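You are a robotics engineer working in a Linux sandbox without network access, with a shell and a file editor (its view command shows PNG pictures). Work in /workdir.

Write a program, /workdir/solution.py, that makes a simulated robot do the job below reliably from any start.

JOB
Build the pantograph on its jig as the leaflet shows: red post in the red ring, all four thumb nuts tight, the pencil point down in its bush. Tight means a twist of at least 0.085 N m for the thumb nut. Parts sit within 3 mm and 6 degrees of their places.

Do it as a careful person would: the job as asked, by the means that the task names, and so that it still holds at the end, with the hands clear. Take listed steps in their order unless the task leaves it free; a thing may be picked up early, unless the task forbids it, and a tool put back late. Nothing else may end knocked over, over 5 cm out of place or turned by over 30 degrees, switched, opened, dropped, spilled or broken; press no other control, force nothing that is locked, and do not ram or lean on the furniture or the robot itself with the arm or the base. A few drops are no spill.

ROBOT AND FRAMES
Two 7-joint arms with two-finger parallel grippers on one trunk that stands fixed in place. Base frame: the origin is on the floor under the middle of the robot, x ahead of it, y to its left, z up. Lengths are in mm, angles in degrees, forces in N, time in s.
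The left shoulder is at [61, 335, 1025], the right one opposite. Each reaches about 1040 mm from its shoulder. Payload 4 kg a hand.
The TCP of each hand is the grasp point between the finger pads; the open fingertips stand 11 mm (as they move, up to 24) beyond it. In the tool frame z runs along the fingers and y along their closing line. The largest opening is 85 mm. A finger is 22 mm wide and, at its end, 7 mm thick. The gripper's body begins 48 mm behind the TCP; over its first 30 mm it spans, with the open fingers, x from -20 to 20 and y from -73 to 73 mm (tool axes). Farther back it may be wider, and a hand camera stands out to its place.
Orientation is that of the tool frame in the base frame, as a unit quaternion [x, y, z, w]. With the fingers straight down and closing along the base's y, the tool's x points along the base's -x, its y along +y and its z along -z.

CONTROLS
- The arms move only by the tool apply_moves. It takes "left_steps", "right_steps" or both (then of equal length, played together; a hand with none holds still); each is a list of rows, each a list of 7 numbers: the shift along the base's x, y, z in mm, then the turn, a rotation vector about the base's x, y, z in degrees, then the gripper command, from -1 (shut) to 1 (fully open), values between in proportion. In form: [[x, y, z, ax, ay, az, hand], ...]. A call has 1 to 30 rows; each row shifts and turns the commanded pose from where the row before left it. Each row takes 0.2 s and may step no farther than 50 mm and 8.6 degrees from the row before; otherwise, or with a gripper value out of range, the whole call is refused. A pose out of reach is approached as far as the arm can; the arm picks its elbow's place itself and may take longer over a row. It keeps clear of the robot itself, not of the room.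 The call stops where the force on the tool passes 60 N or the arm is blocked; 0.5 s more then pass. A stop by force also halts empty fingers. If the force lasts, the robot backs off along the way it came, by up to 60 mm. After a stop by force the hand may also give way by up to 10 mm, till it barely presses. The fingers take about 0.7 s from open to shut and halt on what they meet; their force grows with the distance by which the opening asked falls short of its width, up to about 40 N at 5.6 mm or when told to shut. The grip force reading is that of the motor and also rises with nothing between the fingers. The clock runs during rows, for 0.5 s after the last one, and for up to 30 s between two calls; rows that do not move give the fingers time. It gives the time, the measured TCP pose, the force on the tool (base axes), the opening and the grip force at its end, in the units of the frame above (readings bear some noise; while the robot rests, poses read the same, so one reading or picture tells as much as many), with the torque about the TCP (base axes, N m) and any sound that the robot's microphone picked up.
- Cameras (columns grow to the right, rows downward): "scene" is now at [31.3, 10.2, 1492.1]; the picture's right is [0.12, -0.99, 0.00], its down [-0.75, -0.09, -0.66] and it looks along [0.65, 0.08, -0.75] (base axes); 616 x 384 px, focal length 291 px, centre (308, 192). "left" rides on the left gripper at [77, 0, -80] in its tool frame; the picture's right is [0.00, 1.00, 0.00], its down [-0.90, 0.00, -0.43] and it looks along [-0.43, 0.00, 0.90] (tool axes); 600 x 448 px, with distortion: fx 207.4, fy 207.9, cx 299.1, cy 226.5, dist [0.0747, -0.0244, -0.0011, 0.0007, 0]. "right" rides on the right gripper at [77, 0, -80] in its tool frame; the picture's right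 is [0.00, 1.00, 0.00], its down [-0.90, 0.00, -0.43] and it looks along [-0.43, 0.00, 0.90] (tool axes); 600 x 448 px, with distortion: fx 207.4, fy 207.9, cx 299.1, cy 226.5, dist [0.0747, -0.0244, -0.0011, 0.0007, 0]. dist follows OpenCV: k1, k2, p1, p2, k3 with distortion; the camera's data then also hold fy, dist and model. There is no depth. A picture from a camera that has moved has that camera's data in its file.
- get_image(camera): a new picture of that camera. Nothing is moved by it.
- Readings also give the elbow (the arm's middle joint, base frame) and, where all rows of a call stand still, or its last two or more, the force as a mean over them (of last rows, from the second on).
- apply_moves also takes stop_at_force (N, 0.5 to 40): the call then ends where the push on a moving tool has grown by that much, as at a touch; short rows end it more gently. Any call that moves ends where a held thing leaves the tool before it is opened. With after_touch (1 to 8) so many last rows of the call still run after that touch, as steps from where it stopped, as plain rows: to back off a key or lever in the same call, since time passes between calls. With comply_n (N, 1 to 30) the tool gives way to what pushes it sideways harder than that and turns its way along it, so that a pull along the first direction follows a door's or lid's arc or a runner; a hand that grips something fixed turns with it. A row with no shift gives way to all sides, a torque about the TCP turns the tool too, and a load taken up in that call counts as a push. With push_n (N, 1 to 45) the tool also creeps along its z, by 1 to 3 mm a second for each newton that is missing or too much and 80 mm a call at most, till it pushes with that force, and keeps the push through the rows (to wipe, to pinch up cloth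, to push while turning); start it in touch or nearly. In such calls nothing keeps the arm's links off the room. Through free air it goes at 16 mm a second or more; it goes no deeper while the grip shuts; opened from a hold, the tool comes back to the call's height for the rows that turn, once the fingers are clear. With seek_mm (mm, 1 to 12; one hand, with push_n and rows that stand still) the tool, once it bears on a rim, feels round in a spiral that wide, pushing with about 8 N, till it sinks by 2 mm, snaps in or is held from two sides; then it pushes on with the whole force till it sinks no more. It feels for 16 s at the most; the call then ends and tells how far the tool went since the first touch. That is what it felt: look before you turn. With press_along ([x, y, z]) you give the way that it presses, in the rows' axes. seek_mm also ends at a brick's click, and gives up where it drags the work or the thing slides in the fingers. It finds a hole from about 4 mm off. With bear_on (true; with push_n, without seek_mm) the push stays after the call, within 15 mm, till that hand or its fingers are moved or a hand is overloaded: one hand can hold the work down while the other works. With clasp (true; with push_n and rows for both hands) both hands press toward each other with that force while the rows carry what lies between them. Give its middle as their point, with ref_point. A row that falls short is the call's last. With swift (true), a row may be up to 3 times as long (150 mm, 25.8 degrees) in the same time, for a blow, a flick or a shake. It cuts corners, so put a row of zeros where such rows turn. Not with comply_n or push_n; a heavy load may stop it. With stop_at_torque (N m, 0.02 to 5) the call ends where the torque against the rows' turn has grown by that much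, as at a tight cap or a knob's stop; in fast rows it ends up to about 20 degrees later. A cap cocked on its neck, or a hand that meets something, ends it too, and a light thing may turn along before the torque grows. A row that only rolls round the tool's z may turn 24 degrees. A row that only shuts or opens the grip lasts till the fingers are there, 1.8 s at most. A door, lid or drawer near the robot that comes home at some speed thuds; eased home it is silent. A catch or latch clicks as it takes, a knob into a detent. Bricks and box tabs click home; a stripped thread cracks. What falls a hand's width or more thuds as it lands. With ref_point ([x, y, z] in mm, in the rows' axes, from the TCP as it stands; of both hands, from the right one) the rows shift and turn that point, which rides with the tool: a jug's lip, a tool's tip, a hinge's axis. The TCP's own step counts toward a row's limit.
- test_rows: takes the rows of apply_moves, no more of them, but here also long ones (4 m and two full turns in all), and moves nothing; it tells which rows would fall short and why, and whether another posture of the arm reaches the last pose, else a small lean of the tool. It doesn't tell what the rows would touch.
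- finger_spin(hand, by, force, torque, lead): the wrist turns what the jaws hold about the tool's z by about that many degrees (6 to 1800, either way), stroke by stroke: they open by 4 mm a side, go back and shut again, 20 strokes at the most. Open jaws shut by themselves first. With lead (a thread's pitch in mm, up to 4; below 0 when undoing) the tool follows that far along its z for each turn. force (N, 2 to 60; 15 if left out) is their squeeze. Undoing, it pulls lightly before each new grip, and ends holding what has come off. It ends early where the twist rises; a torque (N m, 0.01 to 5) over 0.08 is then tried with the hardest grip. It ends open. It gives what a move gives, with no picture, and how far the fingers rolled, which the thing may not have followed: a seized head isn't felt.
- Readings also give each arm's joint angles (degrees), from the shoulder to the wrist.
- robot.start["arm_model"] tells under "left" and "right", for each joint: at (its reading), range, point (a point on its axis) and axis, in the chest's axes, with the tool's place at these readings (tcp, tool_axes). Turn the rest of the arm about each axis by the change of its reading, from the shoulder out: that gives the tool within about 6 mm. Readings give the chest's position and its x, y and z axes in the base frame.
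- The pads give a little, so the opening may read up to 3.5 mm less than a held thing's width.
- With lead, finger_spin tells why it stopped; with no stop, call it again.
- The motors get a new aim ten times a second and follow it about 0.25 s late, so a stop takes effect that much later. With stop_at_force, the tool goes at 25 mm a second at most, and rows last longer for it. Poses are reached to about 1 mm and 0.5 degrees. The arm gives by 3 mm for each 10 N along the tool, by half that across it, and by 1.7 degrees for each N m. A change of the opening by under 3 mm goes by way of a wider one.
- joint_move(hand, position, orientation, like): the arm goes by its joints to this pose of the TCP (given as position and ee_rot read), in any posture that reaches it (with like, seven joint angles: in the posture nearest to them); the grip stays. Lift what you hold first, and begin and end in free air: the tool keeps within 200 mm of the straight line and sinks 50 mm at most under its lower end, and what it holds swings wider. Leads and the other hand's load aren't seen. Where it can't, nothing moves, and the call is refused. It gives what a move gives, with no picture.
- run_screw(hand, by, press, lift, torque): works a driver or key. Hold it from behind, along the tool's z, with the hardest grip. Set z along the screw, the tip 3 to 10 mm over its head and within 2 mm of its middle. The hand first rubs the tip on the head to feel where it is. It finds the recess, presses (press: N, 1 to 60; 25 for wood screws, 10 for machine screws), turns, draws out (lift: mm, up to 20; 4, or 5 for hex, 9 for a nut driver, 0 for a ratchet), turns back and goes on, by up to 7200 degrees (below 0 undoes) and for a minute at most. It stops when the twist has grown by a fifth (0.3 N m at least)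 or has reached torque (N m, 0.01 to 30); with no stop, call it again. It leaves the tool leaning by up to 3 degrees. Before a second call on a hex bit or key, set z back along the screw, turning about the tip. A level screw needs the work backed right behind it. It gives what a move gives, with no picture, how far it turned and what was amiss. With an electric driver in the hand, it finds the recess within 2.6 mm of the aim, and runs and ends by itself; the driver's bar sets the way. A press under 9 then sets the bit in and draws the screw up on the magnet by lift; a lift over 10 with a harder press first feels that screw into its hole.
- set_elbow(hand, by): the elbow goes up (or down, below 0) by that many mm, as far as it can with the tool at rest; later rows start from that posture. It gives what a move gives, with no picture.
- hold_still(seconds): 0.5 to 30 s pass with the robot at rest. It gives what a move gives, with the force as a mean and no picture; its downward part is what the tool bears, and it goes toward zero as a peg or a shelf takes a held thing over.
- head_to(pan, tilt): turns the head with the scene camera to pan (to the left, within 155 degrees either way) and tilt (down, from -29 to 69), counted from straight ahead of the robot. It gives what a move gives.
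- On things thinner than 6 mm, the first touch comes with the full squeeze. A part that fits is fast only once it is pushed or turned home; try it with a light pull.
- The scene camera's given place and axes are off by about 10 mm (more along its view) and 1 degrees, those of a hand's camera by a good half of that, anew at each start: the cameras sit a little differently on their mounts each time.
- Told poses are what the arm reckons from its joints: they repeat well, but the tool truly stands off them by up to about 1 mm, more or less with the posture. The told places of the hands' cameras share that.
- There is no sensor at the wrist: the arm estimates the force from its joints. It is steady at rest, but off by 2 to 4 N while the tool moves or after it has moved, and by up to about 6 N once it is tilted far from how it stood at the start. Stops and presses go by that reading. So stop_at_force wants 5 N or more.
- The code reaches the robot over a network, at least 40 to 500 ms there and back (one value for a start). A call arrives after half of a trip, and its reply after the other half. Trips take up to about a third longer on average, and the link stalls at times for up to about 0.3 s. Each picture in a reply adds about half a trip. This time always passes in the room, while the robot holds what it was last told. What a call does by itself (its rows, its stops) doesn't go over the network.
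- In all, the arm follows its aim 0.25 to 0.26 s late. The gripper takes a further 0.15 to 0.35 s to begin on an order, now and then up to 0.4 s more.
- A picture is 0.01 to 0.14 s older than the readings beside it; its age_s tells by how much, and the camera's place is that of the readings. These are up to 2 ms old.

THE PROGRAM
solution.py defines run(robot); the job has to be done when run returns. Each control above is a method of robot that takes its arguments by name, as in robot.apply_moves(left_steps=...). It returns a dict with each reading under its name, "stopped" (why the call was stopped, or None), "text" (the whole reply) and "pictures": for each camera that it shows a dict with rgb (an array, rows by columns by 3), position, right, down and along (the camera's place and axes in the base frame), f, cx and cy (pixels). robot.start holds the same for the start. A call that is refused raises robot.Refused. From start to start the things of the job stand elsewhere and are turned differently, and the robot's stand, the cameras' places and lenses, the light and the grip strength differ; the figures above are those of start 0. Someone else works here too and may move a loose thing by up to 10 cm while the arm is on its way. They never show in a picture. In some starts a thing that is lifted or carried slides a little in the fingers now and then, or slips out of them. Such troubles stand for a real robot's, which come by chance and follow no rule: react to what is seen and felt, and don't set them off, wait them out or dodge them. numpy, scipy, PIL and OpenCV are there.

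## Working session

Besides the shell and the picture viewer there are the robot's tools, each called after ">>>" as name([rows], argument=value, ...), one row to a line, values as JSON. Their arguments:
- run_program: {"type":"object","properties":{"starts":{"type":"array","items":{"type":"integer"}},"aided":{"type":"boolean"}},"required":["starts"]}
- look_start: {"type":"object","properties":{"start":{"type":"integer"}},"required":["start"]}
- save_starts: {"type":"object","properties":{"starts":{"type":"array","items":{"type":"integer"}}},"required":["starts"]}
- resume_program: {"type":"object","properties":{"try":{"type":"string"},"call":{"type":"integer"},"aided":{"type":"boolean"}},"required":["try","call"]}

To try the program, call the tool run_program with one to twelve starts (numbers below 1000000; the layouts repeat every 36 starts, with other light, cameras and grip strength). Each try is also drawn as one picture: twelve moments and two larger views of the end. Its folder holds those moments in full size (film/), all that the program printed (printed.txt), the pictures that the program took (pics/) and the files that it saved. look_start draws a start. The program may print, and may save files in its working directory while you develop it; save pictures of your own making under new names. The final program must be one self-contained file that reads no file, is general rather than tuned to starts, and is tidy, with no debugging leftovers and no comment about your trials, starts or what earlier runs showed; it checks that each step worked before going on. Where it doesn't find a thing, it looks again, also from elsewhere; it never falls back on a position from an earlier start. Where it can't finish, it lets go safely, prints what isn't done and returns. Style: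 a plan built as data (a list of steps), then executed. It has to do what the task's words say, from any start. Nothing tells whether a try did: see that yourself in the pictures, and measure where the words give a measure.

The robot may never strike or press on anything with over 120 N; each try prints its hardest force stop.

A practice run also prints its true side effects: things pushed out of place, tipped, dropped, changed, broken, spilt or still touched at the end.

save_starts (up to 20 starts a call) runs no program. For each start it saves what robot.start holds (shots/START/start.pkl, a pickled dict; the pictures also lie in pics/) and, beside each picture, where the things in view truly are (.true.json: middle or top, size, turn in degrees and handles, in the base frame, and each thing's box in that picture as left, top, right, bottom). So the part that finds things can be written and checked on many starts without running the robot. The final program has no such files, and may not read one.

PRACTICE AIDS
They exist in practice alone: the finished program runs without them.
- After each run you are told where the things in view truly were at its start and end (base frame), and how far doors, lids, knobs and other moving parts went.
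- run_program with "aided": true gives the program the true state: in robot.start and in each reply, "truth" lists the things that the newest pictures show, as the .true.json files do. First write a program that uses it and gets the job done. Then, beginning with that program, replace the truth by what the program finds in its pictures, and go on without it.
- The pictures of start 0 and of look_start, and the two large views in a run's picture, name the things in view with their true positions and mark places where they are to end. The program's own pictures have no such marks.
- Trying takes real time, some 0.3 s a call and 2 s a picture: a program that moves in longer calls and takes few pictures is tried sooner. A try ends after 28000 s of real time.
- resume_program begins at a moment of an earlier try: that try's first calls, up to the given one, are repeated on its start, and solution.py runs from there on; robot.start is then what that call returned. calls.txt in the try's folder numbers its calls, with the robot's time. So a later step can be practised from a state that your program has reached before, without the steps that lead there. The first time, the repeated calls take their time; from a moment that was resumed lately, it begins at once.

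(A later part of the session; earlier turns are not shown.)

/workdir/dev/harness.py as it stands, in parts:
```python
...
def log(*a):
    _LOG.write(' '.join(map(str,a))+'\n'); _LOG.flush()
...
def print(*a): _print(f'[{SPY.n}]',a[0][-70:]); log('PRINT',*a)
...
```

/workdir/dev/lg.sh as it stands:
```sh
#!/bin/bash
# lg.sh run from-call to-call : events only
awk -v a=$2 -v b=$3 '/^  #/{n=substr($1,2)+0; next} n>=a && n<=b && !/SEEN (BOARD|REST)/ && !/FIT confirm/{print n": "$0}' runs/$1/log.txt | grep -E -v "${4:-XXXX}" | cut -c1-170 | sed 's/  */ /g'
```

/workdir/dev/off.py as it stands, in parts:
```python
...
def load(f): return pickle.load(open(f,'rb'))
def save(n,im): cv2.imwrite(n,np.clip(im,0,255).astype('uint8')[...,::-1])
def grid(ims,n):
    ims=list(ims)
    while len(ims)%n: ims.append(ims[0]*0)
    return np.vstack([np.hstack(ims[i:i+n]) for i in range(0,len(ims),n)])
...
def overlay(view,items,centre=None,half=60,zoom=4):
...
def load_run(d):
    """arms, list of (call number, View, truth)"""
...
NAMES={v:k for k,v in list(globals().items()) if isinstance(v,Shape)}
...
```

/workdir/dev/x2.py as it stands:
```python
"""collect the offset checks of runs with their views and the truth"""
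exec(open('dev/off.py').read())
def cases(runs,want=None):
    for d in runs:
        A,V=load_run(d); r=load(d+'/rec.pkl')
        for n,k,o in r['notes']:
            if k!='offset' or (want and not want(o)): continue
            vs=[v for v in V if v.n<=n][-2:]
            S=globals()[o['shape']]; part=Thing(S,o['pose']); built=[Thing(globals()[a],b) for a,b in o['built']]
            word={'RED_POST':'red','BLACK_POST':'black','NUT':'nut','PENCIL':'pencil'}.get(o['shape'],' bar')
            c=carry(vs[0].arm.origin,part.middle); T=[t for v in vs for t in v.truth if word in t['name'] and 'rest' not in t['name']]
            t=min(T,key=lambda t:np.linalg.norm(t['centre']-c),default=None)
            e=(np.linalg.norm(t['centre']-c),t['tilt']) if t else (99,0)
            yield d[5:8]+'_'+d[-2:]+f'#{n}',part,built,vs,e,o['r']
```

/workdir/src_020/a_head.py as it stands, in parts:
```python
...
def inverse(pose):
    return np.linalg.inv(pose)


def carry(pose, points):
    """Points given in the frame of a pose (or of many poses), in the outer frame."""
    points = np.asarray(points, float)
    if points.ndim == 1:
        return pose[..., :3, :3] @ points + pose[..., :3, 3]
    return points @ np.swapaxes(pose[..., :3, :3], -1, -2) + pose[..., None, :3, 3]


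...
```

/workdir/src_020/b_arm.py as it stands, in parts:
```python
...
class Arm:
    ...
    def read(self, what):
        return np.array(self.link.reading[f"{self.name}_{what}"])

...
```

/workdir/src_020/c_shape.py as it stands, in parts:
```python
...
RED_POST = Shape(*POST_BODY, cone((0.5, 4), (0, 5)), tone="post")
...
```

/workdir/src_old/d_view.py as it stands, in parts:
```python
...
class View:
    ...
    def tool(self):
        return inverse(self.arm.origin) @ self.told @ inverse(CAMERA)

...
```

```bash
cd /workdir && cat dev/off.py; cat > dev/y1.py <<'E'
exec(open('dev/x2.py').read())
import sys
for name,part,built,vs,e,r in cases(sorted(glob.glob('runs/021_*'))):
    if e[0]>2.6 or e[1]>4 or r: print(name,NAMES[part.shape],np.round(e,1),r)
E
time python3 dev/y1.py
```

```text
"""offline helpers: exec the src files"""
import glob, pickle, sys, os, time
exec(''.join(open(f).read() for f in sorted(glob.glob('/workdir/src/*.py'))))
np.set_printoptions(precision=2,suppress=True,linewidth=180)
CAMERA = frame([77, 0, -80], turn(-Y * 25.5) @ turn(Z * 90))
def load(f): return pickle.load(open(f,'rb'))
def save(n,im): cv2.imwrite(n,np.clip(im,0,255).astype('uint8')[...,::-1])
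def grid(ims,n):
    ims=list(ims)
    while len(ims)%n: ims.append(ims[0]*0)
    return np.vstack([np.hstack(ims[i:i+n]) for i in range(0,len(ims),n)])
class FakeRobot:
    class Refused(Exception): pass
    def __init__(s,start): s.start=start
def arms_of(start):
    link=Link(FakeRobot(start)); return {h:Arm(link,h) for h in ('left','right')}
def vec(p): return np.r_[p[:3,3],turn_of(p[:3,:3])]
def overlay(view,items,centre=None,half=60,zoom=4):
    im=view.picture['rgb']
    c=np.array([300,224]) if centre is None else view.project(np.array(centre,float)).round().astype(int)
    hx,hy=(300,224) if centre is None else (half,half)
    M=np.array([[zoom,0,-zoom*(c[0]-hx)],[0,zoom,-zoom*(c[1]-hy)]],float)
    im=cv2.warpAffine(im,M,(2*hx*zoom,2*hy*zoom),flags=cv2.INTER_CUBIC)
    for model,pose in items:
        for tone,pts,_,_ in model.contours(carry(inverse(pose),view.pose[:3,3])):
            if not len(pts): continue
            px=view.project(carry(pose,pts)); ok=view.shows(px)
            for p,o in zip(px@M[:,:2].T+M[:,2],ok): cv2.circle(im,tuple(p.round().astype(int)),1 if zoom>2 else 0,(0,255,255) if o else (255,0,255),-1)
    return im
def load_run(d):
    """arms, list of (call number, View, truth)"""
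    r=load(f'{d}/rec.pkl'); A=arms_of(r['start']); out=[]
    for h,(o,c,*w) in (r.get('extra') or {}).items():
        A[h].move_origin(o); A[h].camera_error=c
        if w: A[h].white=w[0]
    for n,(k,kw,L) in enumerate(r['rec'],1):
        if 'left_position' in L: A['left'].link.reading=L
        elif k=='get_image':
            h=kw['camera']; p=dict(L['pictures'][h]); p['rgb']=cv2.imread(f'{d}/p{n:04d}_{h}.png')[...,::-1].copy()
            v=View(A[h],p); v.n=n; v.truth=L.get('truth'); v.reading_tool=v.tool=A[h].pose; out.append(v)
    return A,out
def true_pose(t,origin):
    n=t['name']; c=np.array(t['centre'],float); y=t['yaw']; tilt=t['tilt']
    if 'post' in n: S=RED_POST if 'red' in n else BLACK_POST; R=turn(Z*y)@turn(-X*tilt)
    elif 'bar rest' in n: S=REST; R=turn(Z*(y+90))
    elif 'bar' in n: S=BUSH_BAR if 'bush' in n else LONG_BAR if 'long' in n else SHORT_BAR; R=turn(Z*y)
    elif 'nut' in n: S=NUT; R=turn(Z*y)@turn(-X*tilt)
    elif 'pencil' in n: S=PENCIL; R=turn(Z*y)@turn(-X*tilt*(tilt>10))
    elif 'board' in n: S=BOARD; R=turn(Z*(y+90)); c[2]=745
    else: return None,None
    return S,inverse(origin)@frame(c-R@S.middle,R)
def survey_run(s):
    A,V=load_run(f'runs/014_start{s}'); V=V[1:]
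    for h in A: balance(A[h],[v for v in V if v.arm is A[h]][:6])
    T={(t['name'],tuple(t['centre'])):t for v in V for t in v.truth}
    return A,V,list(T.values())
STARTS=(3,6,9,15,19,20,24,28)
NAMES={v:k for k,v in list(globals().items()) if isinstance(v,Shape)}
def compare(th,T,origin):
    best=None
    for t in T:
        S,P=true_pose(t,origin)
        if S is None: continue
        d=th.middle-carry(P,S.middle)
        if best is None or np.linalg.norm(d)<np.linalg.norm(best[0]): best=(d,S,P,t)
    d,S,P,t=best
    ax=angle_between(th.pose[:3,2],P[:3,2]); per=90 if S in(BLACK_POST,RED_POST) else 360 if S is BUSH_BAR else 180
    yaw=wrap(heading((P[:3,:3].T@th.pose[:3,:3])[:,0]),per) if S not in(NUT,PENCIL) else 0
    return d,ax,yaw,S,t
021_63#155 LONG_BAR [167.6   0. ] 9
021_63#200 LONG_BAR [167.6   0. ] 9
021_63#246 LONG_BAR [167.6   0. ] 9
021_66#84 RED_POST [105.2  90. ] 9
021_66#130 RED_POST [ 6.6 37. ] 9
021_66#136 RED_POST [ 6.6 37. ] 9
021_66#170 RED_POST [ 7.9 37. ] 9
021_66#205 RED_POST [ 7.9 37. ] 9
021_66#247 RED_POST [ 7.9 37. ] 9
021_66#290 RED_POST [ 7.9 37. ] 9
021_66#325 RED_POST [ 7.9 37. ] 9
021_70#170 BLACK_POST [58.4 90. ] 9
021_70#263 BLACK_POST [100.2   0. ] 9
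021_70#332 BLACK_POST [100.2   0. ] 9
021_70#403 LONG_BAR [152.2   0. ] 9
021_70#481 SHORT_BAR [91.7  0. ] 9
021_70#525 SHORT_BAR [51.3  0. ] 9
021_70#577 SHORT_BAR [50.  0.] 9
021_70#719 NUT [11.3 90. ] 9
021_70#725 NUT [11.1 90. ] 9
021_70#852 PENCIL [3. 2.] 0
021_72#244 SHORT_BAR [50.2  0. ] 9
021_72#395 NUT [3.4 0. ] 9
021_72#549 PENCIL [226.7  30. ] 9
021_72#584 PENCIL [226.7  30. ] 9
021_72#611 PENCIL [226.5  30. ] 9
021_72#638 PENCIL [226.7  30. ] 9
021_72#665 PENCIL [226.5  30. ] 9
021_72#692 PENCIL [226.7  30. ] 9
021_72#719 PENCIL [226.5  30. ] 9
021_73#135 BLACK_POST [99.6  0. ] 9
021_73#250 LONG_BAR [150.9   0. ] 9
021_73#362 NUT [83.1  0. ] 9
021_73#458 NUT [3.1 0. ] 9
021_73#566 PENCIL [212.  90.] 9
021_73#634 PENCIL [108.  90.] 9
021_73#640 PENCIL [108.  90.] 9
021_73#667 PENCIL [108.9  90. ] 9
021_73#694 PENCIL [108.  90.] 9
021_73#721 PENCIL [108.9  90. ] 9
021_73#748 PENCIL [108.  90.] 9
021_73#775 PENCIL [108.9  90. ] 9
021_74#74 RED_POST [346.3  90. ] 9
021_74#258 NUT [105.   0.] 9
021_77#131 BLACK_POST [18. 90.] 9
021_77#229 BLACK_POST [81.2 90. ] 9
021_77#272 BLACK_POST [ 6.3 27. ] 9
021_77#279 BLACK_POST [ 6.3 27. ] 0
021_77#340 SHORT_BAR [90.6  0. ] 9
021_77#386 SHORT_BAR [90.6  0. ] 9
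021_77#431 SHORT_BAR [90.6  0. ] 9
021_77#476 SHORT_BAR [90.6  0. ] 9
021_77#522 SHORT_BAR [90.6  0. ] 9
021_77#567 SHORT_BAR [90.6  0. ] 9
021_77#612 SHORT_BAR [90.6  0. ] 9
021_79#109 BLACK_POST [211.6   0. ] 9
021_82#117 RED_POST [ 7.1 37. ] 9
021_82#125 RED_POST [ 7.1 37. ] 9
021_82#177 RED_POST [ 7.2 37. ] 9
021_82#227 RED_POST [ 7.1 37. ] 9
021_82#297 RED_POST [ 7.2 37. ] 9
021_82#347 RED_POST [ 7.2 37. ] 9
021_82#397 RED_POST [ 7.1 37. ] 9
021_82#445 RED_POST [ 7.2 37. ] 9
021_83#236 BUSH_BAR [52.5  0. ] 9
021_83#377 NUT [2.3 0. ] 9
real	0m18.863s
user	0m17.344s
sys	0m1.138s
```

```bash
cd /workdir && bash dev/lg.sh 021_start66 84 135 SEEN; grep -E "^  #(11[5-9]|12[0-9]) " runs/021_start66/log.txt | cut -c1-200; bash dev/lg.sh 021_start82 60 120 SEEN; grep -E "^  #(10[3-9]|11[0-4]) " runs/021_start82/log.txt | cut -c1-200
```

```text
84: OFFSET RED_POST False fit 0.42 None
84: SURVEY
105: CLOSER RED_POST 0.49 [-43.5 -94.8 -11.7] tilt 90
111: PICK RED_POST 0.49 [-43.9 -95.3 -10.7] tilt 80 right cost 8.3 w14 final True tool [-52.73 -88.8 14.87] -> [ -0. -23.45 28.73] lean 43>38
117: felt False [-51.64 -90.22 14.84]
118: PUT RED_POST 0.49 [-42.7 -96.4 -10.7] tilt 80 right cost 8.3 w14 final True tool [-51.66 -90.19 14.87] -> [ -0. -23.45 28.73] lean 43>38
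122: felt False [ 0.01 -23.47 28.27]
130: OFFSET RED_POST False fit 0.3 None
130: PRINT Trying to set the red post in the red ring: the red post does not sit in its place.
132: TASK 1 set the red post in the red ring AGAIN
  #115 apply r t296.0 T772 [548.1, -90.1, 800.1] sw -26.8 -33.3 tw -43.5 F [0.6, -0.8, -0.6] Tz 0.10 w 25.7 0.1 j7 42.9
  #116 apply r t297.2 T773 [548.4, -89.6, 789.8] sw -26.8 -33.3 tw -43.5 F [0.0, -2.1, 1.1] Tz -0.02 w 25.7 0.0 j7 41.7
  #117 apply r t299.0 T775 [547.9, -89.6, 767.2] sw -26.8 -33.4 tw -43.4 F [0.7, -0.2, 0.0] Tz 0.18 w 25.7 0.1 j7 39.0
  #118 apply r t300.4 T776 [547.8, -89.6, 767.3] sw -26.7 -33.5 tw -43.4 F [0.8, -0.3, 0.4] Tz 0.20 w 14.0 21.8 j7 39.0
  #119 apply r t304.8 T780 [599.9, -23.1, 797.8] sw 37.5 -0.6 tw -90.3 F [2.4, 0.7, 0.3] Tz -0.07 w 14.0 22.2 j7 72.4
  #120 pic right
  #121 apply r t306.0 T782 [599.8, -23.0, 797.8] sw 37.5 -0.1 tw -90.4 F [2.6, 1.6, 0.1] Tz -0.15 w 14.0 21.9 j7 72.2
  #122 apply r t308.5 T784 [600.1, -22.9, 782.3] sw 37.4 -0.1 tw -90.3 F [0.8, 0.8, 2.7] Tz 0.04 w 14.0 21.9 j7 72.9
  #123 apply r t309.7 T784 [599.8, -22.5, 781.1] sw 37.5 -0.2 tw -90.4 F [0.9, 1.0, 0.1] Tz -0.11 w 26.1 0.0 j7 72.9
  #124 apply r t311.8 T785 [599.3, -22.7, 826.0] sw 37.5 -0.2 tw -90.4 F [1.4, 1.2, -1.2] Tz -0.01 w 26.1 0.1 j7 71.2
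  #125 set_e r t314.4 T787 [599.6, -22.6, 826.0] sw 37.5 -0.0 tw -90.3 F [-0.2, 0.9, 0.0] Tz -0.17 w 26.1 0.1 j7 103.4 right hand out of reach, approached as far as the arm can: row 1
  #126 apply r t317.1 T788 [508.8, 63.2, 815.1] sw 8.0 -12.8 tw -148.5 F [0.7, 0.1, 0.9] Tz 0.18 w 85.0 0.2 j7 22.4
  #127 pic right
  #128 set_e r t319.4 T791 [508.8, 62.8, 815.4] sw 8.0 -12.8 tw -148.5 F [0.8, 0.4, -0.4] Tz 0.27 w 85.0 0.1 j7 -2.1 right hand out of reach, approached as far as the arm can: row 1
  #129 apply r t321.9 T793 [613.2, -108.7, 815.6] sw 8.0 -12.8 tw -148.5 F [1.6, -0.2, -0.3] Tz 0.11 w 85.0 0.1 j7 19.9
61: CLOSER PENCIL 0.69 [ 194.5 -209.1 29.7] tilt 3
68: CLOSER RED_POST 0.47 [-45.2 45.9 -11.8] tilt 90
76: CLOSER BLACK_POST 0.44 [ 41.3 -274.8 4.5] tilt 0
84: PICK RED_POST 0.51 [-45.1 45.4 -11. ] tilt 90 left cost 9.2 w14 final False tool [-54.76 22.51 10.59] -> [ 26.21 -41.65 28.6 ] lean 22>23
91: felt False [-54.54 22.39 10.6 ]
92: PUT RED_POST 0.51 [-44.7 45.2 -11. ] tilt 90 left cost 9.2 w14 final False tool [-54.52 22.37 10.58] -> [ 26.21 -41.65 28.6 ] lean 22>23
96: felt False [ 26.19 -41.7 28.15]
98: PICK RED_POST 0.51 [ 4.7 -54.1 7. ] tilt 90 left cost 4.0 w14 final True tool [ -9.19 -62.09 24.96] -> [ 0. 17.96 27.29] lean 53>38
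103: felt False [ -9.79 -63.29 24.93]
104: PUT RED_POST 0.51 [ 4.1 -55.1 7. ] tilt 90 left cost 4.0 w14 final True tool [ -9.77 -63.26 24.94] -> [ 0. 17.96 27.29] lean 52>38
108: felt True [ 0.03 17.93 33.2 ]
109: SEEK [-0.47 25.1 25.4 ]
117: OFFSET RED_POST False fit 0.31 None
117: PRINT Trying to set the red post in the red ring: the red post does not sit in its place.
119: TASK 1 set the red post in the red ring AGAIN
  #103 apply l t277.2 T663 [518.3, -63.5, 778.4] sw 26.4 -45.5 tw 30.0 F [0.8, -1.2, 1.5] Tz -0.18 w 26.0 0.0 j7 47.2
  #104 apply l t278.6 T664 [518.3, -63.5, 778.3] sw 26.4 -45.5 tw 30.0 F [0.6, -1.5, 1.8] Tz -0.16 w 14.0 29.6 j7 47.2
  #105 apply l t283.1 T667 [528.5, 18.1, 799.2] sw -37.6 0.1 tw 89.7 F [1.3, 2.8, -0.4] Tz -0.02 w 14.0 29.9 j7 63.1
  #106 pic left
  #107 apply l t284.3 T669 [528.5, 18.1, 799.3] sw -37.6 0.1 tw 89.7 F [1.6, 2.8, -0.3] Tz 0.01 w 14.0 29.5 j7 63.1
  #108 apply l t286.9 T671 [529.0, 18.4, 786.5] sw -37.6 0.1 tw 89.7 F [2.2, 2.5, 0.3] Tz 0.11 w 14.0 30.2 j7 63.5 stopped in row 10 (left hand): FORCE;  now lies on the row's line, as far along as t
  #109 apply l t299.4 T683 [528.2, 25.3, 778.7] sw -40.8 -0.6 tw 90.0 F [2.5, 0.2, 0.9] Tz 0.10 w 14.0 30.0 j7 66.1 the left tool went since the first touch: [-0.8, 6.8, -7.7] stopped in row 2 (left h
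  #110 apply l t301.0 T684 [528.2, 25.3, 778.7] sw -40.7 -0.5 tw 90.0 F [2.0, 0.4, 0.3] Tz 0.11 w 26.0 0.1 j7 66.1
  #111 apply l t303.0 T686 [528.3, 25.3, 823.8] sw -40.7 -0.5 tw 90.0 F [2.3, 0.8, -2.0] Tz 0.23 w 26.0 0.2 j7 64.5
  #112 set_e l t306.6 T688 [528.1, 24.9, 823.7] sw -40.8 -0.6 tw 90.0 F [2.5, 1.3, -1.2] Tz 0.02 w 26.0 0.1 j7 125.3
  #113 apply l t309.3 T689 [549.5, 108.9, 815.5] sw -8.7 -12.0 tw 144.9 F [3.1, -0.8, 0.2] Tz 0.11 w 85.3 0.0 j7 49.9
  #114 pic left
```

```bash
cd /workdir && cat > dev/y2.py <<'E'
exec(open('dev/off.py').read())
ims=[]
for d,ns in (('runs/021_start66',(120,127,130)),('runs/021_start82',(106,114,117))):
    A,V=load_run(d); r=load(d+'/rec.pkl')
    for n in ns:
        v=[v for v in V if v.n==n][0]
        put=[o for m,k,o in r['notes'] if k=='put' and m<=n][-1]
        if n==ns[0]: P=v.tool@inverse(put['hold'])
        else: P=put['end']
        ims.append(overlay(v,[(RED_POST,P)],carry(P,RED_POST.middle),55,4))
        if n==ns[0]:
            t=[t for t in v.truth if 'red post' in t['name']]; print(t and (carry(inverse(v.arm.origin),t[0]['centre']),t[0]['tilt'],t[0]['yaw']),carry(P,RED_POST.middle))
save('m.png',grid(ims,3))
E
python3 dev/y2.py
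```

```text
[] [ 0.24 -0.42 29.81]
[] [-0.14 -0.1  29.91]
```

View /workdir/m.png

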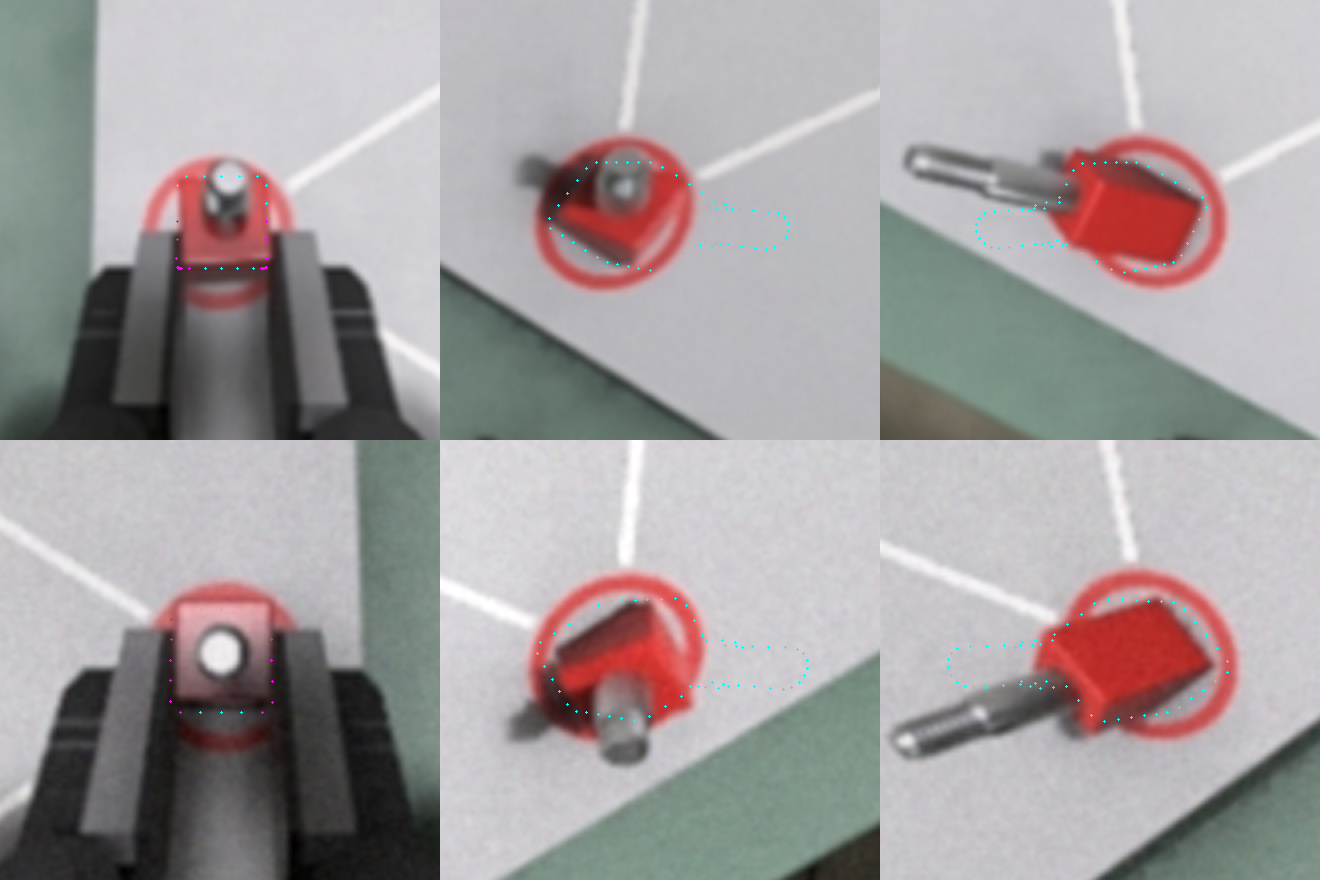

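```bash
cd /workdir && cat > dev/y3.py <<'E'
import re,glob,sys,collections
C=collections.Counter()
for d in sorted(sum((glob.glob(f'runs/{p}_*') for p in sys.argv[1:]),[])):
    try: L=open(d+'/log.txt').read().split('\n')
    except: continue
    cur=None
    for l in L:
        if l.startswith('PUT') and 'final True' in l: cur=dict(s=l.split()[1],lean=l.split('>')[-1],seek='',fault='',felt='')
        elif cur:
            if 'FAULT' in l: cur['fault']='F'
            if 'felt' in l and not cur['felt']: cur['felt']=l.split()[1]
            m=re.search(r'since the first touch: (\[.*?\])',l)
            if m: cur['seek']+=m[1]
            if 'SEEK' in l and not cur['seek']: cur['seek']='?'
            if l.startswith(('OFFSET','PRINT')):
                ok='True' in l or (l.startswith('OFFSET') and re.search(r'OFFSET \w+ ([\d.]+)',l) and float(re.search(r'OFFSET \w+ ([\d.]+)',l)[1])<3)
                C[cur['s'],cur['fault'],bool(cur['seek']),bool(ok)]+=1
                if not cur['fault'] and (cur['seek'] or not ok) and 'POST' in cur['s']: print(d[5:8],d[-2:],cur['s'],cur['lean'],cur['felt'],cur['seek'],bool(ok),l[:60])
                cur=None
for k in sorted(C): print(k,C[k])
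E
python3 dev/y3.py 017 018 019 020 021
```

```text
017 44 RED_POST 53 True [-1.7, -0.9, -7.8] True OFFSET RED_POST 1.35 fit 0.81 [ 0.94 -0.15  0.41  1.19 -0.35
017 44 BLACK_POST 23 True [-4.0, 0.2, -8.8] True OFFSET BLACK_POST 0.85 fit 0.52 [ 0.4   0.09 -0.53 -0.6  -0.
017 51 BLACK_POST 8 True [-1.3, 0.0, 0.1] True OFFSET BLACK_POST 0.53 fit 0.76 [ 0.09 -0.17 -0.21 -0.06  0.
017 52 BLACK_POST 15 True [2.0, -0.3, -8.7] True OFFSET BLACK_POST 1.05 fit 0.82 [-0.02  0.   -0.67  0.3   0.
017 53 BLACK_POST 0 True [0.0, -0.1, -7.1] True OFFSET BLACK_POST 1.27 fit 0.79 [-0.28 -0.05 -1.1   0.31  0.
017 59 BLACK_POST 15 True [-1.3, -0.8, 0.0] True OFFSET BLACK_POST 0.94 fit 0.87 [-0.17  0.9  -0.08  1.93 -0.
019 39 BLACK_POST 15 True [0.7, -0.2, -6.7] True OFFSET BLACK_POST 1.89 fit 0.66 [-0.7   1.42 -1.55  1.23  0.
019 42 BLACK_POST 23 True [-0.9, 1.3, -7.0] True OFFSET BLACK_POST 0.62 fit 0.79 [-0.34  0.72 -0.34  1.01  0.
019 45 BLACK_POST 15 True [-2.0, 0.5, 0.0] True OFFSET BLACK_POST 0.69 fit 0.65 [-0.42 -0.84 -0.44 -1.16  0.
019 45 BLACK_POST 8 True [-1.5, -0.9, 0.2] True OFFSET BLACK_POST 0.34 fit 0.78 [ 0.08  0.22 -0.26  0.34 -0.
019 45 RED_POST 45 True [-0.6, -3.3, -4.8] True OFFSET RED_POST 0.92 fit 0.59 [ 1.05 -0.5  -0.11 -0.43 -0.49
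019 51 RED_POST 45 True [0.3, -1.6, -6.4] True OFFSET RED_POST 0.84 fit 0.61 [-0.47 -1.44 -0.08 -1.68  0.97
020 60 BLACK_POST 23 True [-2.5, -1.8, -0.2] True OFFSET BLACK_POST 0.86 fit 0.7 [ 0.19 -0.7  -0.38  0.13 -0.2
020 61 BLACK_POST 0 True [-1.4, 1.1, 0.3] True OFFSET BLACK_POST 0.61 fit 0.73 [ 0.08  0.25 -0.5  -0.11 -0.
020 62 BLACK_POST 15 True [1.3, 0.1, 0.3] True OFFSET BLACK_POST 0.47 fit 0.77 [-0.02 -0.02 -0.28 -0.09  0.
020 62 BLACK_POST 15 True [-2.8, 1.8, -7.9] True OFFSET BLACK_POST 0.35 fit 0.75 [ 0.02  0.16 -0.07 -0.38 -0.
020 63 RED_POST 45 True [-0.4, -0.1, -5.2] True OFFSET RED_POST 0.88 fit 0.63 [ 0.06 -0.11 -0.87 -0.36  0.1 
020 63 BLACK_POST 30 True [-2.3, -1.0, -0.3] True OFFSET BLACK_POST 0.93 fit 0.75 [-0.31 -1.   -0.52 -0.64  0.
020 63 BLACK_POST 30 True [-1.1, -0.7, 0.3] True OFFSET BLACK_POST 0.69 fit 0.71 [-0.21  0.69 -0.47  0.68 -0.
020 64 BLACK_POST 30 True [0.9, -0.1, 0.1] True OFFSET BLACK_POST 0.85 fit 0.68 [ 0.27 -0.12 -0.59  0.61  0.
020 64 BLACK_POST 45 True [-0.7, -2.0, -0.5] True OFFSET BLACK_POST 0.57 fit 0.76 [ 0.19  0.07 -0.46  0.33  0.
020 66 RED_POST 53 True  False OFFSET RED_POST 3.77 fit 0.64 [ 0.1   0.17  2.45  4.04 -5.46
020 67 RED_POST 45 False  False OFFSET RED_POST 3.03 fit 0.67 [-0.02  0.15  2.83  2.55 -0.32
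020 67 BLACK_POST 8 True [-1.3, 0.3, 0.1] True OFFSET BLACK_POST 0.53 fit 0.73 [-0.2   0.13 -0.33 -0.42 -0.
020 68 BLACK_POST 8 True [-0.7, 0.2, -7.2] True OFFSET BLACK_POST 0.88 fit 0.66 [-0.3  -0.89 -0.71 -1.42  0.
020 69 BLACK_POST 15 False  False OFFSET BLACK_POST inf fit 0.47 [-0.03  0.9  -1.04  0.31 -0.0
020 69 BLACK_POST 15 True [-1.0, -1.2, 0.0] True OFFSET BLACK_POST 1.21 fit 0.63 [-0.72  0.54 -0.9   0.85 -0.
020 70 RED_POST 53 True [0.3, 1.2, -0.3] True OFFSET RED_POST 0.24 fit 0.6 [ 0.34 -0.17 -0.13 -0.32 -0.48 
020 70 BLACK_POST 15 True [0.7, 2.7, -7.9] True OFFSET BLACK_POST 0.91 fit 0.64 [ 0.05  0.63 -0.44 -0.22  0.
020 70 BLACK_POST 15 True [-1.6, -0.9, 0.0] True OFFSET BLACK_POST 1.5 fit 0.5 [-1.18  1.17 -0.95  1.06  0.81
020 71 BLACK_POST 8 True [-1.2, -0.9, 0.2] True OFFSET BLACK_POST 0.7 fit 0.66 [-0.5   0.51 -0.36  1.03 -0.0
021 63 BLACK_POST 27 True [-1.0, -0.7, -7.4] True OFFSET BLACK_POST True fit 0.81 [-0.13 -0.23 -0.24 -0.27  0.
021 66 RED_POST 38 False  False OFFSET RED_POST False fit 0.3 None
021 70 RED_POST 45 True [-0.6, 1.3, 0.0] True OFFSET RED_POST True fit 0.7 [-0.08 -0.21 -0.7   0.32  0.14 
021 70 BLACK_POST 45 False [-0.4, 2.4, -2.5] True OFFSET BLACK_POST True fit 0.79 [-0.21 -0.06 -0.6  -0.18  0.
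021 70 BLACK_POST 15 False [-0.6, -0.4, 0.0] True OFFSET BLACK_POST True fit 0.78 [ 0.36  0.09  0.14  0.22 -0.
021 73 RED_POST 41 True [0.2, 0.9, -5.4] True OFFSET RED_POST True fit 0.68 [ 0.01 -0.25 -0.33 -0.51  0.18
021 73 BLACK_POST 23 True [-1.4, 1.1, 0.1] True OFFSET BLACK_POST True fit 0.77 [-0.07  0.06 -0.18 -0.28  0.
021 74 RED_POST 45 True [-1.0, 2.7, -3.9] True OFFSET RED_POST True fit 0.73 [ 0.06  0.16 -0.43  0.23 -0.23
021 74 BLACK_POST 15 True [-1.8, -0.4, -0.3] True OFFSET BLACK_POST True fit 0.79 [-0.26 -0.38 -0.48 -0.32  0.
021 77 BLACK_POST 52 True [-3.9, 4.2, -6.7] False OFFSET BLACK_POST False fit 0.53 [ 1.46  0.9   1.61 -1.93 -4
021 79 RED_POST 45 True [-0.6, 1.2, 0.0] True OFFSET RED_POST True fit 0.68 [-0.1  -0.1  -0.31 -0.2   0.22
021 82 RED_POST 38 True [-0.8, 6.8, -7.7] False OFFSET RED_POST False fit 0.31 None
021 83 RED_POST 45 False [0.0, 0.4, -2.9] True OFFSET RED_POST True fit 0.7 [ 0.02 -0.36 -0.29 -0.66 -0.09 
021 83 BLACK_POST 15 True [0.6, 2.5, -7.9] True OFFSET BLACK_POST True fit 0.8 [-0.05 -0.02 -0.35 -0.82  0.1
021 83 BLACK_POST 4 True [-1.1, -0.6, -0.1] True OFFSET BLACK_POST True fit 0.78 [ 0.03  0.24 -0.64  0.44 -0.
('BLACK_POST', '', False, False) 1
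('BLACK_POST', '', False, True) 67
('BLACK_POST', '', True, False) 1
('BLACK_POST', '', True, True) 30
('BLACK_POST', 'F', False, False) 4
('BUSH_BAR', '', False, False) 2
('BUSH_BAR', '', False, True) 32
('LONG_BAR', '', False, False) 3
('LONG_BAR', '', False, True) 28
('LONG_BAR', '', True, False) 1
('LONG_BAR', '', True, True) 5
('LONG_BAR', 'F', False, False) 1
('NUT', '', False, False) 1
('NUT', '', False, True) 65
('NUT', '', True, False) 4
('NUT', '', True, True) 3
('NUT', 'F', False, False) 5
('PENCIL', '', False, False) 8
('PENCIL', '', False, True) 19
('PENCIL', '', True, False) 3
('PENCIL', '', True, True) 1
('RED_POST', '', False, False) 3
('RED_POST', '', False, True) 22
('RED_POST', '', True, False) 1
('RED_POST', '', True, True) 10
('SHORT_BAR', '', False, False) 8
('SHORT_BAR', '', False, True) 64
('SHORT_BAR', '', True, False) 2
```

```bash
cd /workdir && for s in 63 70 83 72 73; do echo == $s; grep -n -E "PRINT|FAULT" runs/021_start$s/log.txt | cut -c1-150 | head -12; done; bash dev/lg.sh 021_start63 120 156 SEEN
```

```text
== 63
117:FAULT slide [0.7  0.71 0.  ]
193:FAULT slide [-0.23  0.97  0.  ]
202:PRINT Trying to lay the plain long bar on the pivot, the left post and the far post: the plain long bar does not go in.
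269:PRINT Trying to lay the plain long bar on the pivot, the left post and the far post: something is in the way of the plain long bar.
337:PRINT Trying to lay the plain long bar on the pivot, the left post and the far post: something is in the way of the plain long bar.
652:PRINT The pantograph is built.
== 70
214:FAULT drop at row 6 of 13
220:PRINT Trying to set a black post in the left pocket: the black post is not rightly between the fingers.
343:PRINT Trying to set a black post in the right pocket: no loose black post is to be seen.
432:PRINT Trying to set a black post in the right pocket: no loose black post is to be seen.
528:PRINT Trying to lay the plain long bar on the pivot, the left post and the far post: something is in the way of the plain long bar.
629:FAULT slide [0.07 1.   0.  ]
638:PRINT Trying to lay a short bar on the red post and the right post: the short bar does not go in.
710:PRINT Trying to lay a short bar on the red post and the left post: no loose short bar is to be seen.
757:PRINT Trying to lay a short bar on the red post and the left post: there is no room to grip the short bar.
959:FAULT slide [-0.92 -0.39  0.  ]
975:PRINT Trying to screw a thumb nut tight on the right post: the thumb nut does not sit in its place.
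1128:FAULT slide [ 0.62 -0.78  0.  ]
== 83
210:FAULT slide [ 0.85 -0.53  0.  ]
312:PRINT Trying to lay the long bar with the bush on the far post and the right post: something is in the way of the long bar with the bush.
497:FAULT drop at row 9 of 12
503:PRINT Trying to screw a thumb nut tight on the right post: the thumb nut is not rightly between the fingers.
691:PRINT The pantograph is built.
== 72
308:FAULT slide [-0.39 -0.92  0.  ]
317:PRINT Trying to lay a short bar on the red post and the left post: the short bar does not go in.
519:FAULT drop at row 9 of 12
525:PRINT Trying to screw a thumb nut tight on the right post: the thumb nut is not rightly between the fingers.
698:FAULT slide [ 0.84 -0.54  0.  ]
707:PRINT Trying to set the pencil in the bush, point down: the pencil does not go in.
759:PRINT Trying to set the pencil in the bush, point down: no loose pencil is to be seen.
795:PRINT Trying to set the pencil in the bush, point down: no loose pencil is to be seen.
830:PRINT Trying to set the pencil in the bush, point down: no loose pencil is to be seen.
865:PRINT Trying to set the pencil in the bush, point down: no loose pencil is to be seen.
900:PRINT Trying to set the pencil in the bush, point down: no loose pencil is to be seen.
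935:PRINT Trying to set the pencil in the bush, point down: no loose pencil is to be seen.
== 73
119:FAULT slide [-0.75 -0.67  0.  ]
173:FAULT drop at row 8 of 19
179:PRINT Trying to set a black post in the left pocket: the black post is not rightly between the fingers.
337:FAULT drop at row 3 of 18
343:PRINT Trying to lay the plain long bar on the pivot, the left post and the far post: the plain long bar is not rightly between the fingers.
498:FAULT drop at row 6 of 13
504:PRINT Trying to screw a thumb nut tight on the ring post: the thumb nut is not rightly between the fingers.
624:FAULT drop at row 7 of 11
630:PRINT Trying to screw a thumb nut tight on the right post: the thumb nut is not rightly between the fingers.
749:FAULT slide [0.42 0.91 0.  ]
758:PRINT Trying to set the pencil in the bush, point down: the pencil does not go in.
868:PRINT Trying to set the pencil in the bush, point down: the pencil does not sit in its place.
123: felt False [ 84.83 -37.97 25.82]
131: OFFSET BLACK_POST True fit 0.76 [-0.13 0.01 -0.47 -0.14 0.21 -1.66]
131: TASK 5 lay the plain long bar on the pivot, the left post and the far post 
131: PICK LONG_BAR 0.97 [107.4 309.3 0.6] tilt 0 left cost 0.1 w20 final True tool [112.26 308.16 14.76] -> [89.04 50.35 27.11] lean 0>0
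136: felt False [113.4 308.84 14.7 ]
137: FAULT slide [-0.23 0.97 0. ]
137: PUT LONG_BAR 0.97 [108.5 310. 0.6] tilt 0 left cost 0.1 w20 final True tool [113.38 308.88 14.74] -> [88.47 52.76 27.11] lean 0>0
141: felt True [88.51 52.81 50.19]
142: SEEK [88.21 51.81 50.49]
142: PRINT Trying to lay the plain long bar on the pivot, the left post and the far post: the plain long bar does not go in.
143: PUT LONG_BAR 0.97 [108.5 310. 0.6] tilt 0 left cost 100.1 w20 final False tool [113.38 308.88 14.74] -> [113.38 308.88 14.74] lean 0>0
147: felt True [113.35 308.84 14.69]
151: TASK 5 lay the plain long bar on the pivot, the left post and the far post AGAIN
155: OFFSET LONG_BAR False fit 0.08 None
155: SURVEY
```

```bash
cd /workdir && cat dev/x1.py; cat dev/slips.py; cat dev/mock.py | head -80
```

```text
"""final puts: measured height over the meant one after the feel"""
exec(open('dev/off.py').read())
from collections import defaultdict
out=defaultdict(list)
for d in sys.argv[1:]:
    r=load(d+'/rec.pkl')
    for n,k,o in r['notes']:
        if k!='put' or not o['final']: continue
        org=r['extra'][o['arm']][0]
        m=next((i for i in range(n,min(n+12,len(r['rec']))) if r['rec'][i][1].get('stop_at_force')),None)
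        if m is None: continue
        L=r['rec'][m][2]; tool=o['end']@o['hold']; p=carry(inverse(org),L[o['arm']+'_position'])
        seek='seek_mm' in r['rec'][m+1][1]
        off=next((x[2]['r'] for x in r['notes'] if x[0]>n and x[1]=='offset'),np.nan)
        lift=o['end'][2,3]+14 if 'POST' in o['shape'] else 0
        s=f"{p[2]-tool[2,3]:.1f}"+'T'*bool(L['stopped'])+(f"^{lift:.0f}" if lift>1 else '')
        if seek: s+=f"S{carry(inverse(org),r['rec'][m+1][2][o['arm']+'_position'])[2]-tool[2,3]:.1f}"
        if off>3: s+=f"!({d[-2:]})"
        out[o['shape']].append((p[2]-tool[2,3],s))
for k,v in out.items(): print(k,len(v),' '.join(s for _,s in sorted(v)))
"""deviation of the held thing (truth) from where the program thinks it is, at the hover picture of each put; tool frame"""
exec(open('dev/off.py').read())
for d in sys.argv[1:]:
    A,V=load_run(d); r=load(d+'/rec.pkl'); out=[]
    for n,k,o in r['notes']:
        if k!='put': continue
        v=next((v for v in V if v.n>n),None)
        if v is None or v.n>n+7 or not v.truth: continue
        S=globals()[o['shape']]; W=v.arm.origin@v.tool; P=W@inverse(o['hold']); c=carry(P,S.middle)
        word={'RED_POST':'red','BLACK_POST':'black','NUT':'nut','PENCIL':'pencil'}.get(o['shape'],' bar')
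        T=[t for t in v.truth if word in t['name']]
        if not T: continue
        t=min(T,key=lambda t:np.linalg.norm(t['centre']-c)); e=(t['centre']-c)
        dt=t['tilt']-angle_between(P[:3,2],Z); dy=wrap(t['yaw']-heading(P[:3,0]),90) if 'BAR' in o['shape'] else 0
        if np.linalg.norm(e)>2.2 or abs(dt)>2.5 or abs(dy)>1.5: out.append(f'\n    {v.n}:{o["shape"]} base {e.round(1)} tool {(e@W[:3,:3]).round(1)} dtilt {dt:.0f} dyaw {dy:.0f} lean {angle_between(W[:3,2],-Z):.0f} final {o["final"]} w {v.gap}')
    print(d,*out)
__name__='x'
exec(open('/workdir/dev/t17.py').read())
class Mock:
    class Refused(Exception): pass
    def __init__(s,st,o):
        s.start=st; s.r=dict(st); s.t=0; s.n=0; s.o=o; s.b=None; s.pics=0; s.loaded=False
        s.aim={h:frame(st[h+'_position'],Rotation.from_quat(st[h+'_ee_rot']).as_matrix()) for h in('left','right')}
        s.A=arms_of(st); s.worst=0
    def reply(s,stopped=None):
        s.n+=1; s.t+=.8; s.r=dict(s.r,stopped=stopped,text=''); return s.r
    def apply_moves(s,**k):
        h='left' if 'left_steps' in k else 'right'; rows=k[h+'_steps']; assert 1<=len(rows)<=30; stopped=None
        for row in rows:
            P=s.aim[h]; roll=np.linalg.norm(row[:3])<.01 and np.linalg.norm(np.cross(unit(np.array(row[3:6])),P[:3,2]))<.02
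            assert np.linalg.norm(row[:3])<=50 and np.linalg.norm(row[3:6])<=(24 if roll else 8.6),row
            Q=frame(P[:3,3]+row[:3],turn(row[3:6])@P[:3,:3]); s.t+=.2
            if 'stop_at_force' in k and row[6]==-1 and not s.b.held and Q[2,3]-tip_reach(0)<752.5: stopped='force'; break
            s.aim[h]=Q; st,be,ro,_=s.A[h].posture(Q); assert s.n<3 or abs(ro-s.A[h].posture(P)[2])<60,('roll jump',ro); s.worst=max(s.worst,s.A[h].strain(Q)*(s.n>3))
        P=s.aim[h]; gap=(rows[-1][6]+1)/2*85; w=max(gap,s.b.held if gap<1 else 20.8 if gap<20 else 0)
        s.r=dict(s.r); s.r.update({h+'_position':P[:3,3],h+'_ee_rot':Rotation.from_matrix(P[:3,:3]).as_quat(),h+'_gripper_width':w,h+'_joint angles':[0]*6+[s.A[h].posture(P)[2]],h+'_torque':[0,0,.25*(gap<1)]})
        return s.reply(stopped)
    def hold_still(s,seconds): s.t+=seconds; return s.reply()
    def get_image(s,camera):
        C=s.aim[camera]@CAMERA; s.pics+=1; s.t+=.5
        return dict(pictures={camera:dict(s.start['pictures'][camera],position=C[:3,3],right=C[:3,0],down=C[:3,1],along=C[:3,2])})
def fit(model,pose,views,*a,**k): return Fit(pose,.9 - .01*pose[2,3]/100,100,np.eye(4))
def balance(*a): pass
class Votes:
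    def __init__(s,*a): pass
_B=Builder
Arm.raise_elbow=lambda s:None
Arm.true_up=lambda s:None
class Builder(_B):
    def __init__(s,r): super().__init__(r); r.b=s; s.held=0
    def screw(s,n): s.held=20.8; super().screw(n)
    def look_closer(s,thing,*a):
        arm = s.arms[int(thing.middle[1] < 60)]
        [s.look_at(arm, thing.middle, 160, lean, roll) for lean, roll in ((20, 110), (35, 180), (20, 250))]
        return [thing]
    def route(s,arm,goal,points,terrain):
        try: return super().route(arm,goal,points,terrain)
        except Trouble:
            print('   NOWAY',sys._getframe(2).f_code.co_name,vec(arm.aim)[:3],swing_twist(arm.aim[:3,:3]),np.array(arm.posture(arm.aim)),'->',goal[:3,3],swing_twist(goal[:3,:3]),np.array(arm.posture(goal)),[terrain.headroom(carry(p,points),2)[0] for p in (arm.aim,goal)]); raise
    def pick(s,m):
        if VERB: print('   ',NAMES[m.thing.shape],desc(m),round(s.link.robot.t))
        s.held=m.width; super().pick(m)
VERB=len(sys.argv)==2
for s in map(int,sys.argv[1:]):
    t0=time.time(); A,loose,o=layout(s); M=Mock(load(f'shots/{s}/start.pkl'),o)
    def find_jig(arm): arm.glide(arm.rows(arm.sweep([viewpoints(arm,np.array([640,50,753.]),340)[0]]))); return o
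    def find(se,votes,known): return [t for t in loose if TWINS.get(t.shape,t.shape) is se.shape and not any(np.linalg.norm(t.middle-b.middle)<7 for b in M.b.built)]
    print('start',s,end=' '); run(M); print(f'   sim {M.t:.0f}s calls {M.n} pics {M.pics} strain {M.worst:.2f} cpu {time.time()-t0:.0f}',flush=True)
```

```bash
cd /workdir && bash dev/lg.sh 021_start63 176 250 "SEEN [^L]"; bash dev/lg.sh 021_start83 205 240 "SEEN"; bash dev/lg.sh 021_start70 380 410 "SEEN"; python3 dev/slips.py runs/020_* 2>&1 | head -60
```

```text
176: SEEN LONG_BAR 0.92 [105.2 309.7 0.7] tilt 0
176: PICK LONG_BAR 0.92 [105.2 309.7 0.7] tilt 0 left cost 0.1 w20 final True tool [110.06 308.56 14.78] -> [89.04 50.35 27.11] lean 0>0
182: felt False [111.2 309.21 14.73]
183: PUT LONG_BAR 0.92 [106.3 310.4 0.6] tilt 0 left cost 0.1 w20 final True tool [111.22 309.25 14.76] -> [89.04 50.35 27.11] lean 0>0
187: felt True [89.05 50.34 32.89]
187: PRINT Trying to lay the plain long bar on the pivot, the left post and the far post: something is in the way of the plain long bar.
188: PUT LONG_BAR 0.92 [106.3 310.4 0.6] tilt 0 left cost 100.1 w20 final False tool [111.22 309.25 14.76] -> [111.22 309.25 14.76] lean 0>0
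192: felt False [111.22 309.26 14.24]
196: TASK 5 lay the plain long bar on the pivot, the left post and the far post AGAIN
200: OFFSET LONG_BAR False fit 0.11 None
200: SURVEY
222: SEEN LONG_BAR 0.98 [106.9 310.7 0.8] tilt 0
222: PICK LONG_BAR 0.98 [106.9 310.7 0.8] tilt 0 left cost 0.1 w20 final True tool [111.77 309.64 14.88] -> [89.04 50.35 27.11] lean 0>0
228: felt False [112.39 309.96 14.89]
229: PUT LONG_BAR 0.98 [107.5 311. 0.7] tilt 0 left cost 0.1 w20 final True tool [112.38 310.01 14.86] -> [89.04 50.35 27.11] lean 0>0
233: felt True [89. 50.37 32.49]
233: PRINT Trying to lay the plain long bar on the pivot, the left post and the far post: something is in the way of the plain long bar.
234: PUT LONG_BAR 0.98 [107.5 311. 0.7] tilt 0 left cost 100.1 w20 final False tool [112.38 310.01 14.86] -> [112.38 310.01 14.86] lean 0>0
238: felt False [112.35 310.02 14.34]
242: TASK 5 lay the plain long bar on the pivot, the left post and the far post AGAIN
246: OFFSET LONG_BAR False fit 0.1 None
246: SURVEY
207: felt False [46.63 29.11 37.61]
213: OFFSET SHORT_BAR True fit 0.88 [-0.5 -0.36 0.13 0.34 -0.2 0.3 ]
213: TASK 8 lay the long bar with the bush on the far post and the right post 
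213: PICK BUSH_BAR 0.89 [ 94.5 344.1 7.5] tilt 0 left cost 1.0 w20 final True tool [ 64.5 345.01 22.63] -> [ 59.36 -68.9 41.11] lean 0>0
218: felt False [ 64.83 345.94 22.66]
219: PUT BUSH_BAR 0.89 [ 94.8 345. 7.5] tilt 0 left cost 1.0 w20 final True tool [ 64.86 345.95 22.63] -> [ 59.36 -68.9 41.11] lean 0>0
223: felt False [ 59.33 -68.95 40.63]
223: PRINT Trying to lay the long bar with the bush on the far post and the right post: something is in the way of the long bar with the bush.
224: PUT BUSH_BAR 0.89 [ 94.8 345. 7.5] tilt 0 left cost 1.0 w20 final False tool [ 64.86 345.95 22.63] -> [ 68.07 119.36 25.11] lean 0>0
228: felt False [ 68.09 119.32 24.61]
232: TASK 8 lay the long bar with the bush on the far post and the right post AGAIN
236: OFFSET BUSH_BAR False fit 0.24 None
236: SURVEY
385: felt False [ 99.21 293.72 13.99]
386: PUT LONG_BAR 0.86 [ 94.3 293. -0.1] tilt 0 left cost 0.0 w20 final True tool [ 99.22 293.72 14.02] -> [89.04 50.35 27.11] lean 0>0
390: felt True [89.01 50.34 31.5 ]
390: PRINT Trying to lay the plain long bar on the pivot, the left post and the far post: something is in the way of the plain long bar.
391: PUT LONG_BAR 0.86 [ 94.3 293. -0.1] tilt 0 left cost 100.0 w20 final False tool [ 99.22 293.72 14.02] -> [ 99.22 293.72 14.02] lean 0>0
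395: felt True [ 99.17 293.69 26.1 ]
399: TASK 5 lay the plain long bar on the pivot, the left post and the far post AGAIN
403: OFFSET LONG_BAR False fit 0.21 None
403: SURVEY
runs/020_start60 
    68:RED_POST base [ 0.  -2.1 -0.9] tool [-2.1 -0.   0.9] dtilt -0 dyaw 0 lean 0 final False w 14.1 
    119:BLACK_POST base [-0.3 -1.2 -2.5] tool [-0.9  1.2  2.3] dtilt -0 dyaw 0 lean 15 final True w 14.1 
    135:BLACK_POST base [-1.  -1.8 -2.5] tool [-2.7 -1.   1.3] dtilt 1 dyaw 0 lean 30 final True w 14.1 
    154:LONG_BAR base [-0.7  0.9 -1.9] tool [-1.4 -0.4  1.7] dtilt -0 dyaw -0 lean 8 final True w 20.5 
    170:SHORT_BAR base [-2.1  1.7 -2. ] tool [-2.9 -0.4  1.7] dtilt -0 dyaw -0 lean 7 final True w 20.0 
    202:BUSH_BAR base [-1.2  0.6 -4.5] tool [-2.4 -1.2  3.9] dtilt 2 dyaw 0 lean 23 final True w 20.0
runs/020_start61 
    156:LONG_BAR base [-0.9  0.2 -0.3] tool [-0.8  0.3  0.3] dtilt 3 dyaw 0 lean 0 final True w 20.2 
    205:BUSH_BAR base [-2.7 -1.3 -1. ] tool [-3.  -0.3  1. ] dtilt -0 dyaw 0 lean 0 final True w 20.2
runs/020_start62 
    156:BLACK_POST base [-1.1  1.  -0.4] tool [-1.1 -1.  -0.2] dtilt 5 dyaw 0 lean 30 final True w 14.4 
    174:LONG_BAR base [0.1 0.3 0.1] tool [-0.1 -0.3 -0.1] dtilt 3 dyaw 0 lean 0 final True w 20.3
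runs/020_start63 
    167:SHORT_BAR base [-2.2  0.6 -2.1] tool [-2.2  0.7  2.1] dtilt -0 dyaw 0 lean 0 final True w 20.0 
    183:SHORT_BAR base [-2.5 -1.2 -0.9] tool [-2.8 -0.4  0.9] dtilt -0 dyaw -0 lean 0 final True w 20.0 
    399:NUT base [-0.4  1.7 -5. ] tool [-1.7  0.4  5. ] dtilt 89 dyaw 0 lean 0 final False w 20.8 
    415:NUT base [3.6 2.  0.9] tool [3.6 0.1 2.3] dtilt 90 dyaw 0 lean 45 final True w 20.8 
    569:PENCIL base [-1.  -1.5 -3.2] tool [-2.3  0.8  2.7] dtilt 1 dyaw 0 lean 15 final True w 7.3
runs/020_start64
runs/020_start65 
    111:BLACK_POST base [-1.6 -0.8 -0.6] tool [-1.7  0.8 -0.1] dtilt 3 dyaw 0 lean 23 final True w 13.9
runs/020_start66
runs/020_start67
runs/020_start68 
    212:SHORT_BAR base [-1.6 -1.5  0.3] tool [-2.1  0.4 -0.3] dtilt -0 dyaw -0 lean 0 final True w 20.1
runs/020_start69 
    185:LONG_BAR base [-0.1  0.3 -0.4] tool [-0.3 -0.2  0.4] dtilt 3 dyaw 0 lean 0 final True w 20.3 
    217:SHORT_BAR base [-0.6 -0.7 -2.1] tool [-0.9  0.3  2.1] dtilt -0 dyaw 1 lean 0 final True w 20.0 
    233:BUSH_BAR base [-1.7 -1.1 -1.2] tool [-2.   0.   1.2] dtilt -0 dyaw -0 lean 0 final True w 20.0
runs/020_start70 
    79:RED_POST base [1.8 1.5 0.4] tool [ 1.  -1.9 -0.9] dtilt 0 dyaw 0 lean 23 final False w 21.6 
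    112:BLACK_POST base [-1.9  0.2 -1.5] tool [-2.2 -0.2  1. ] dtilt -0 dyaw 0 lean 15 final True w 14.1 
    167:LONG_BAR base [ 0.3 -0.5 -0.6] tool [0.5 0.3 0.6] dtilt 3 dyaw 0 lean 0 final True w 20.5 
    200:SHORT_BAR base [-1.8 -0.5 -1.9] tool [-1.8 -0.5  1.9] dtilt 1 dyaw 0 lean 0 final True w 20.0
runs/020_start71
```

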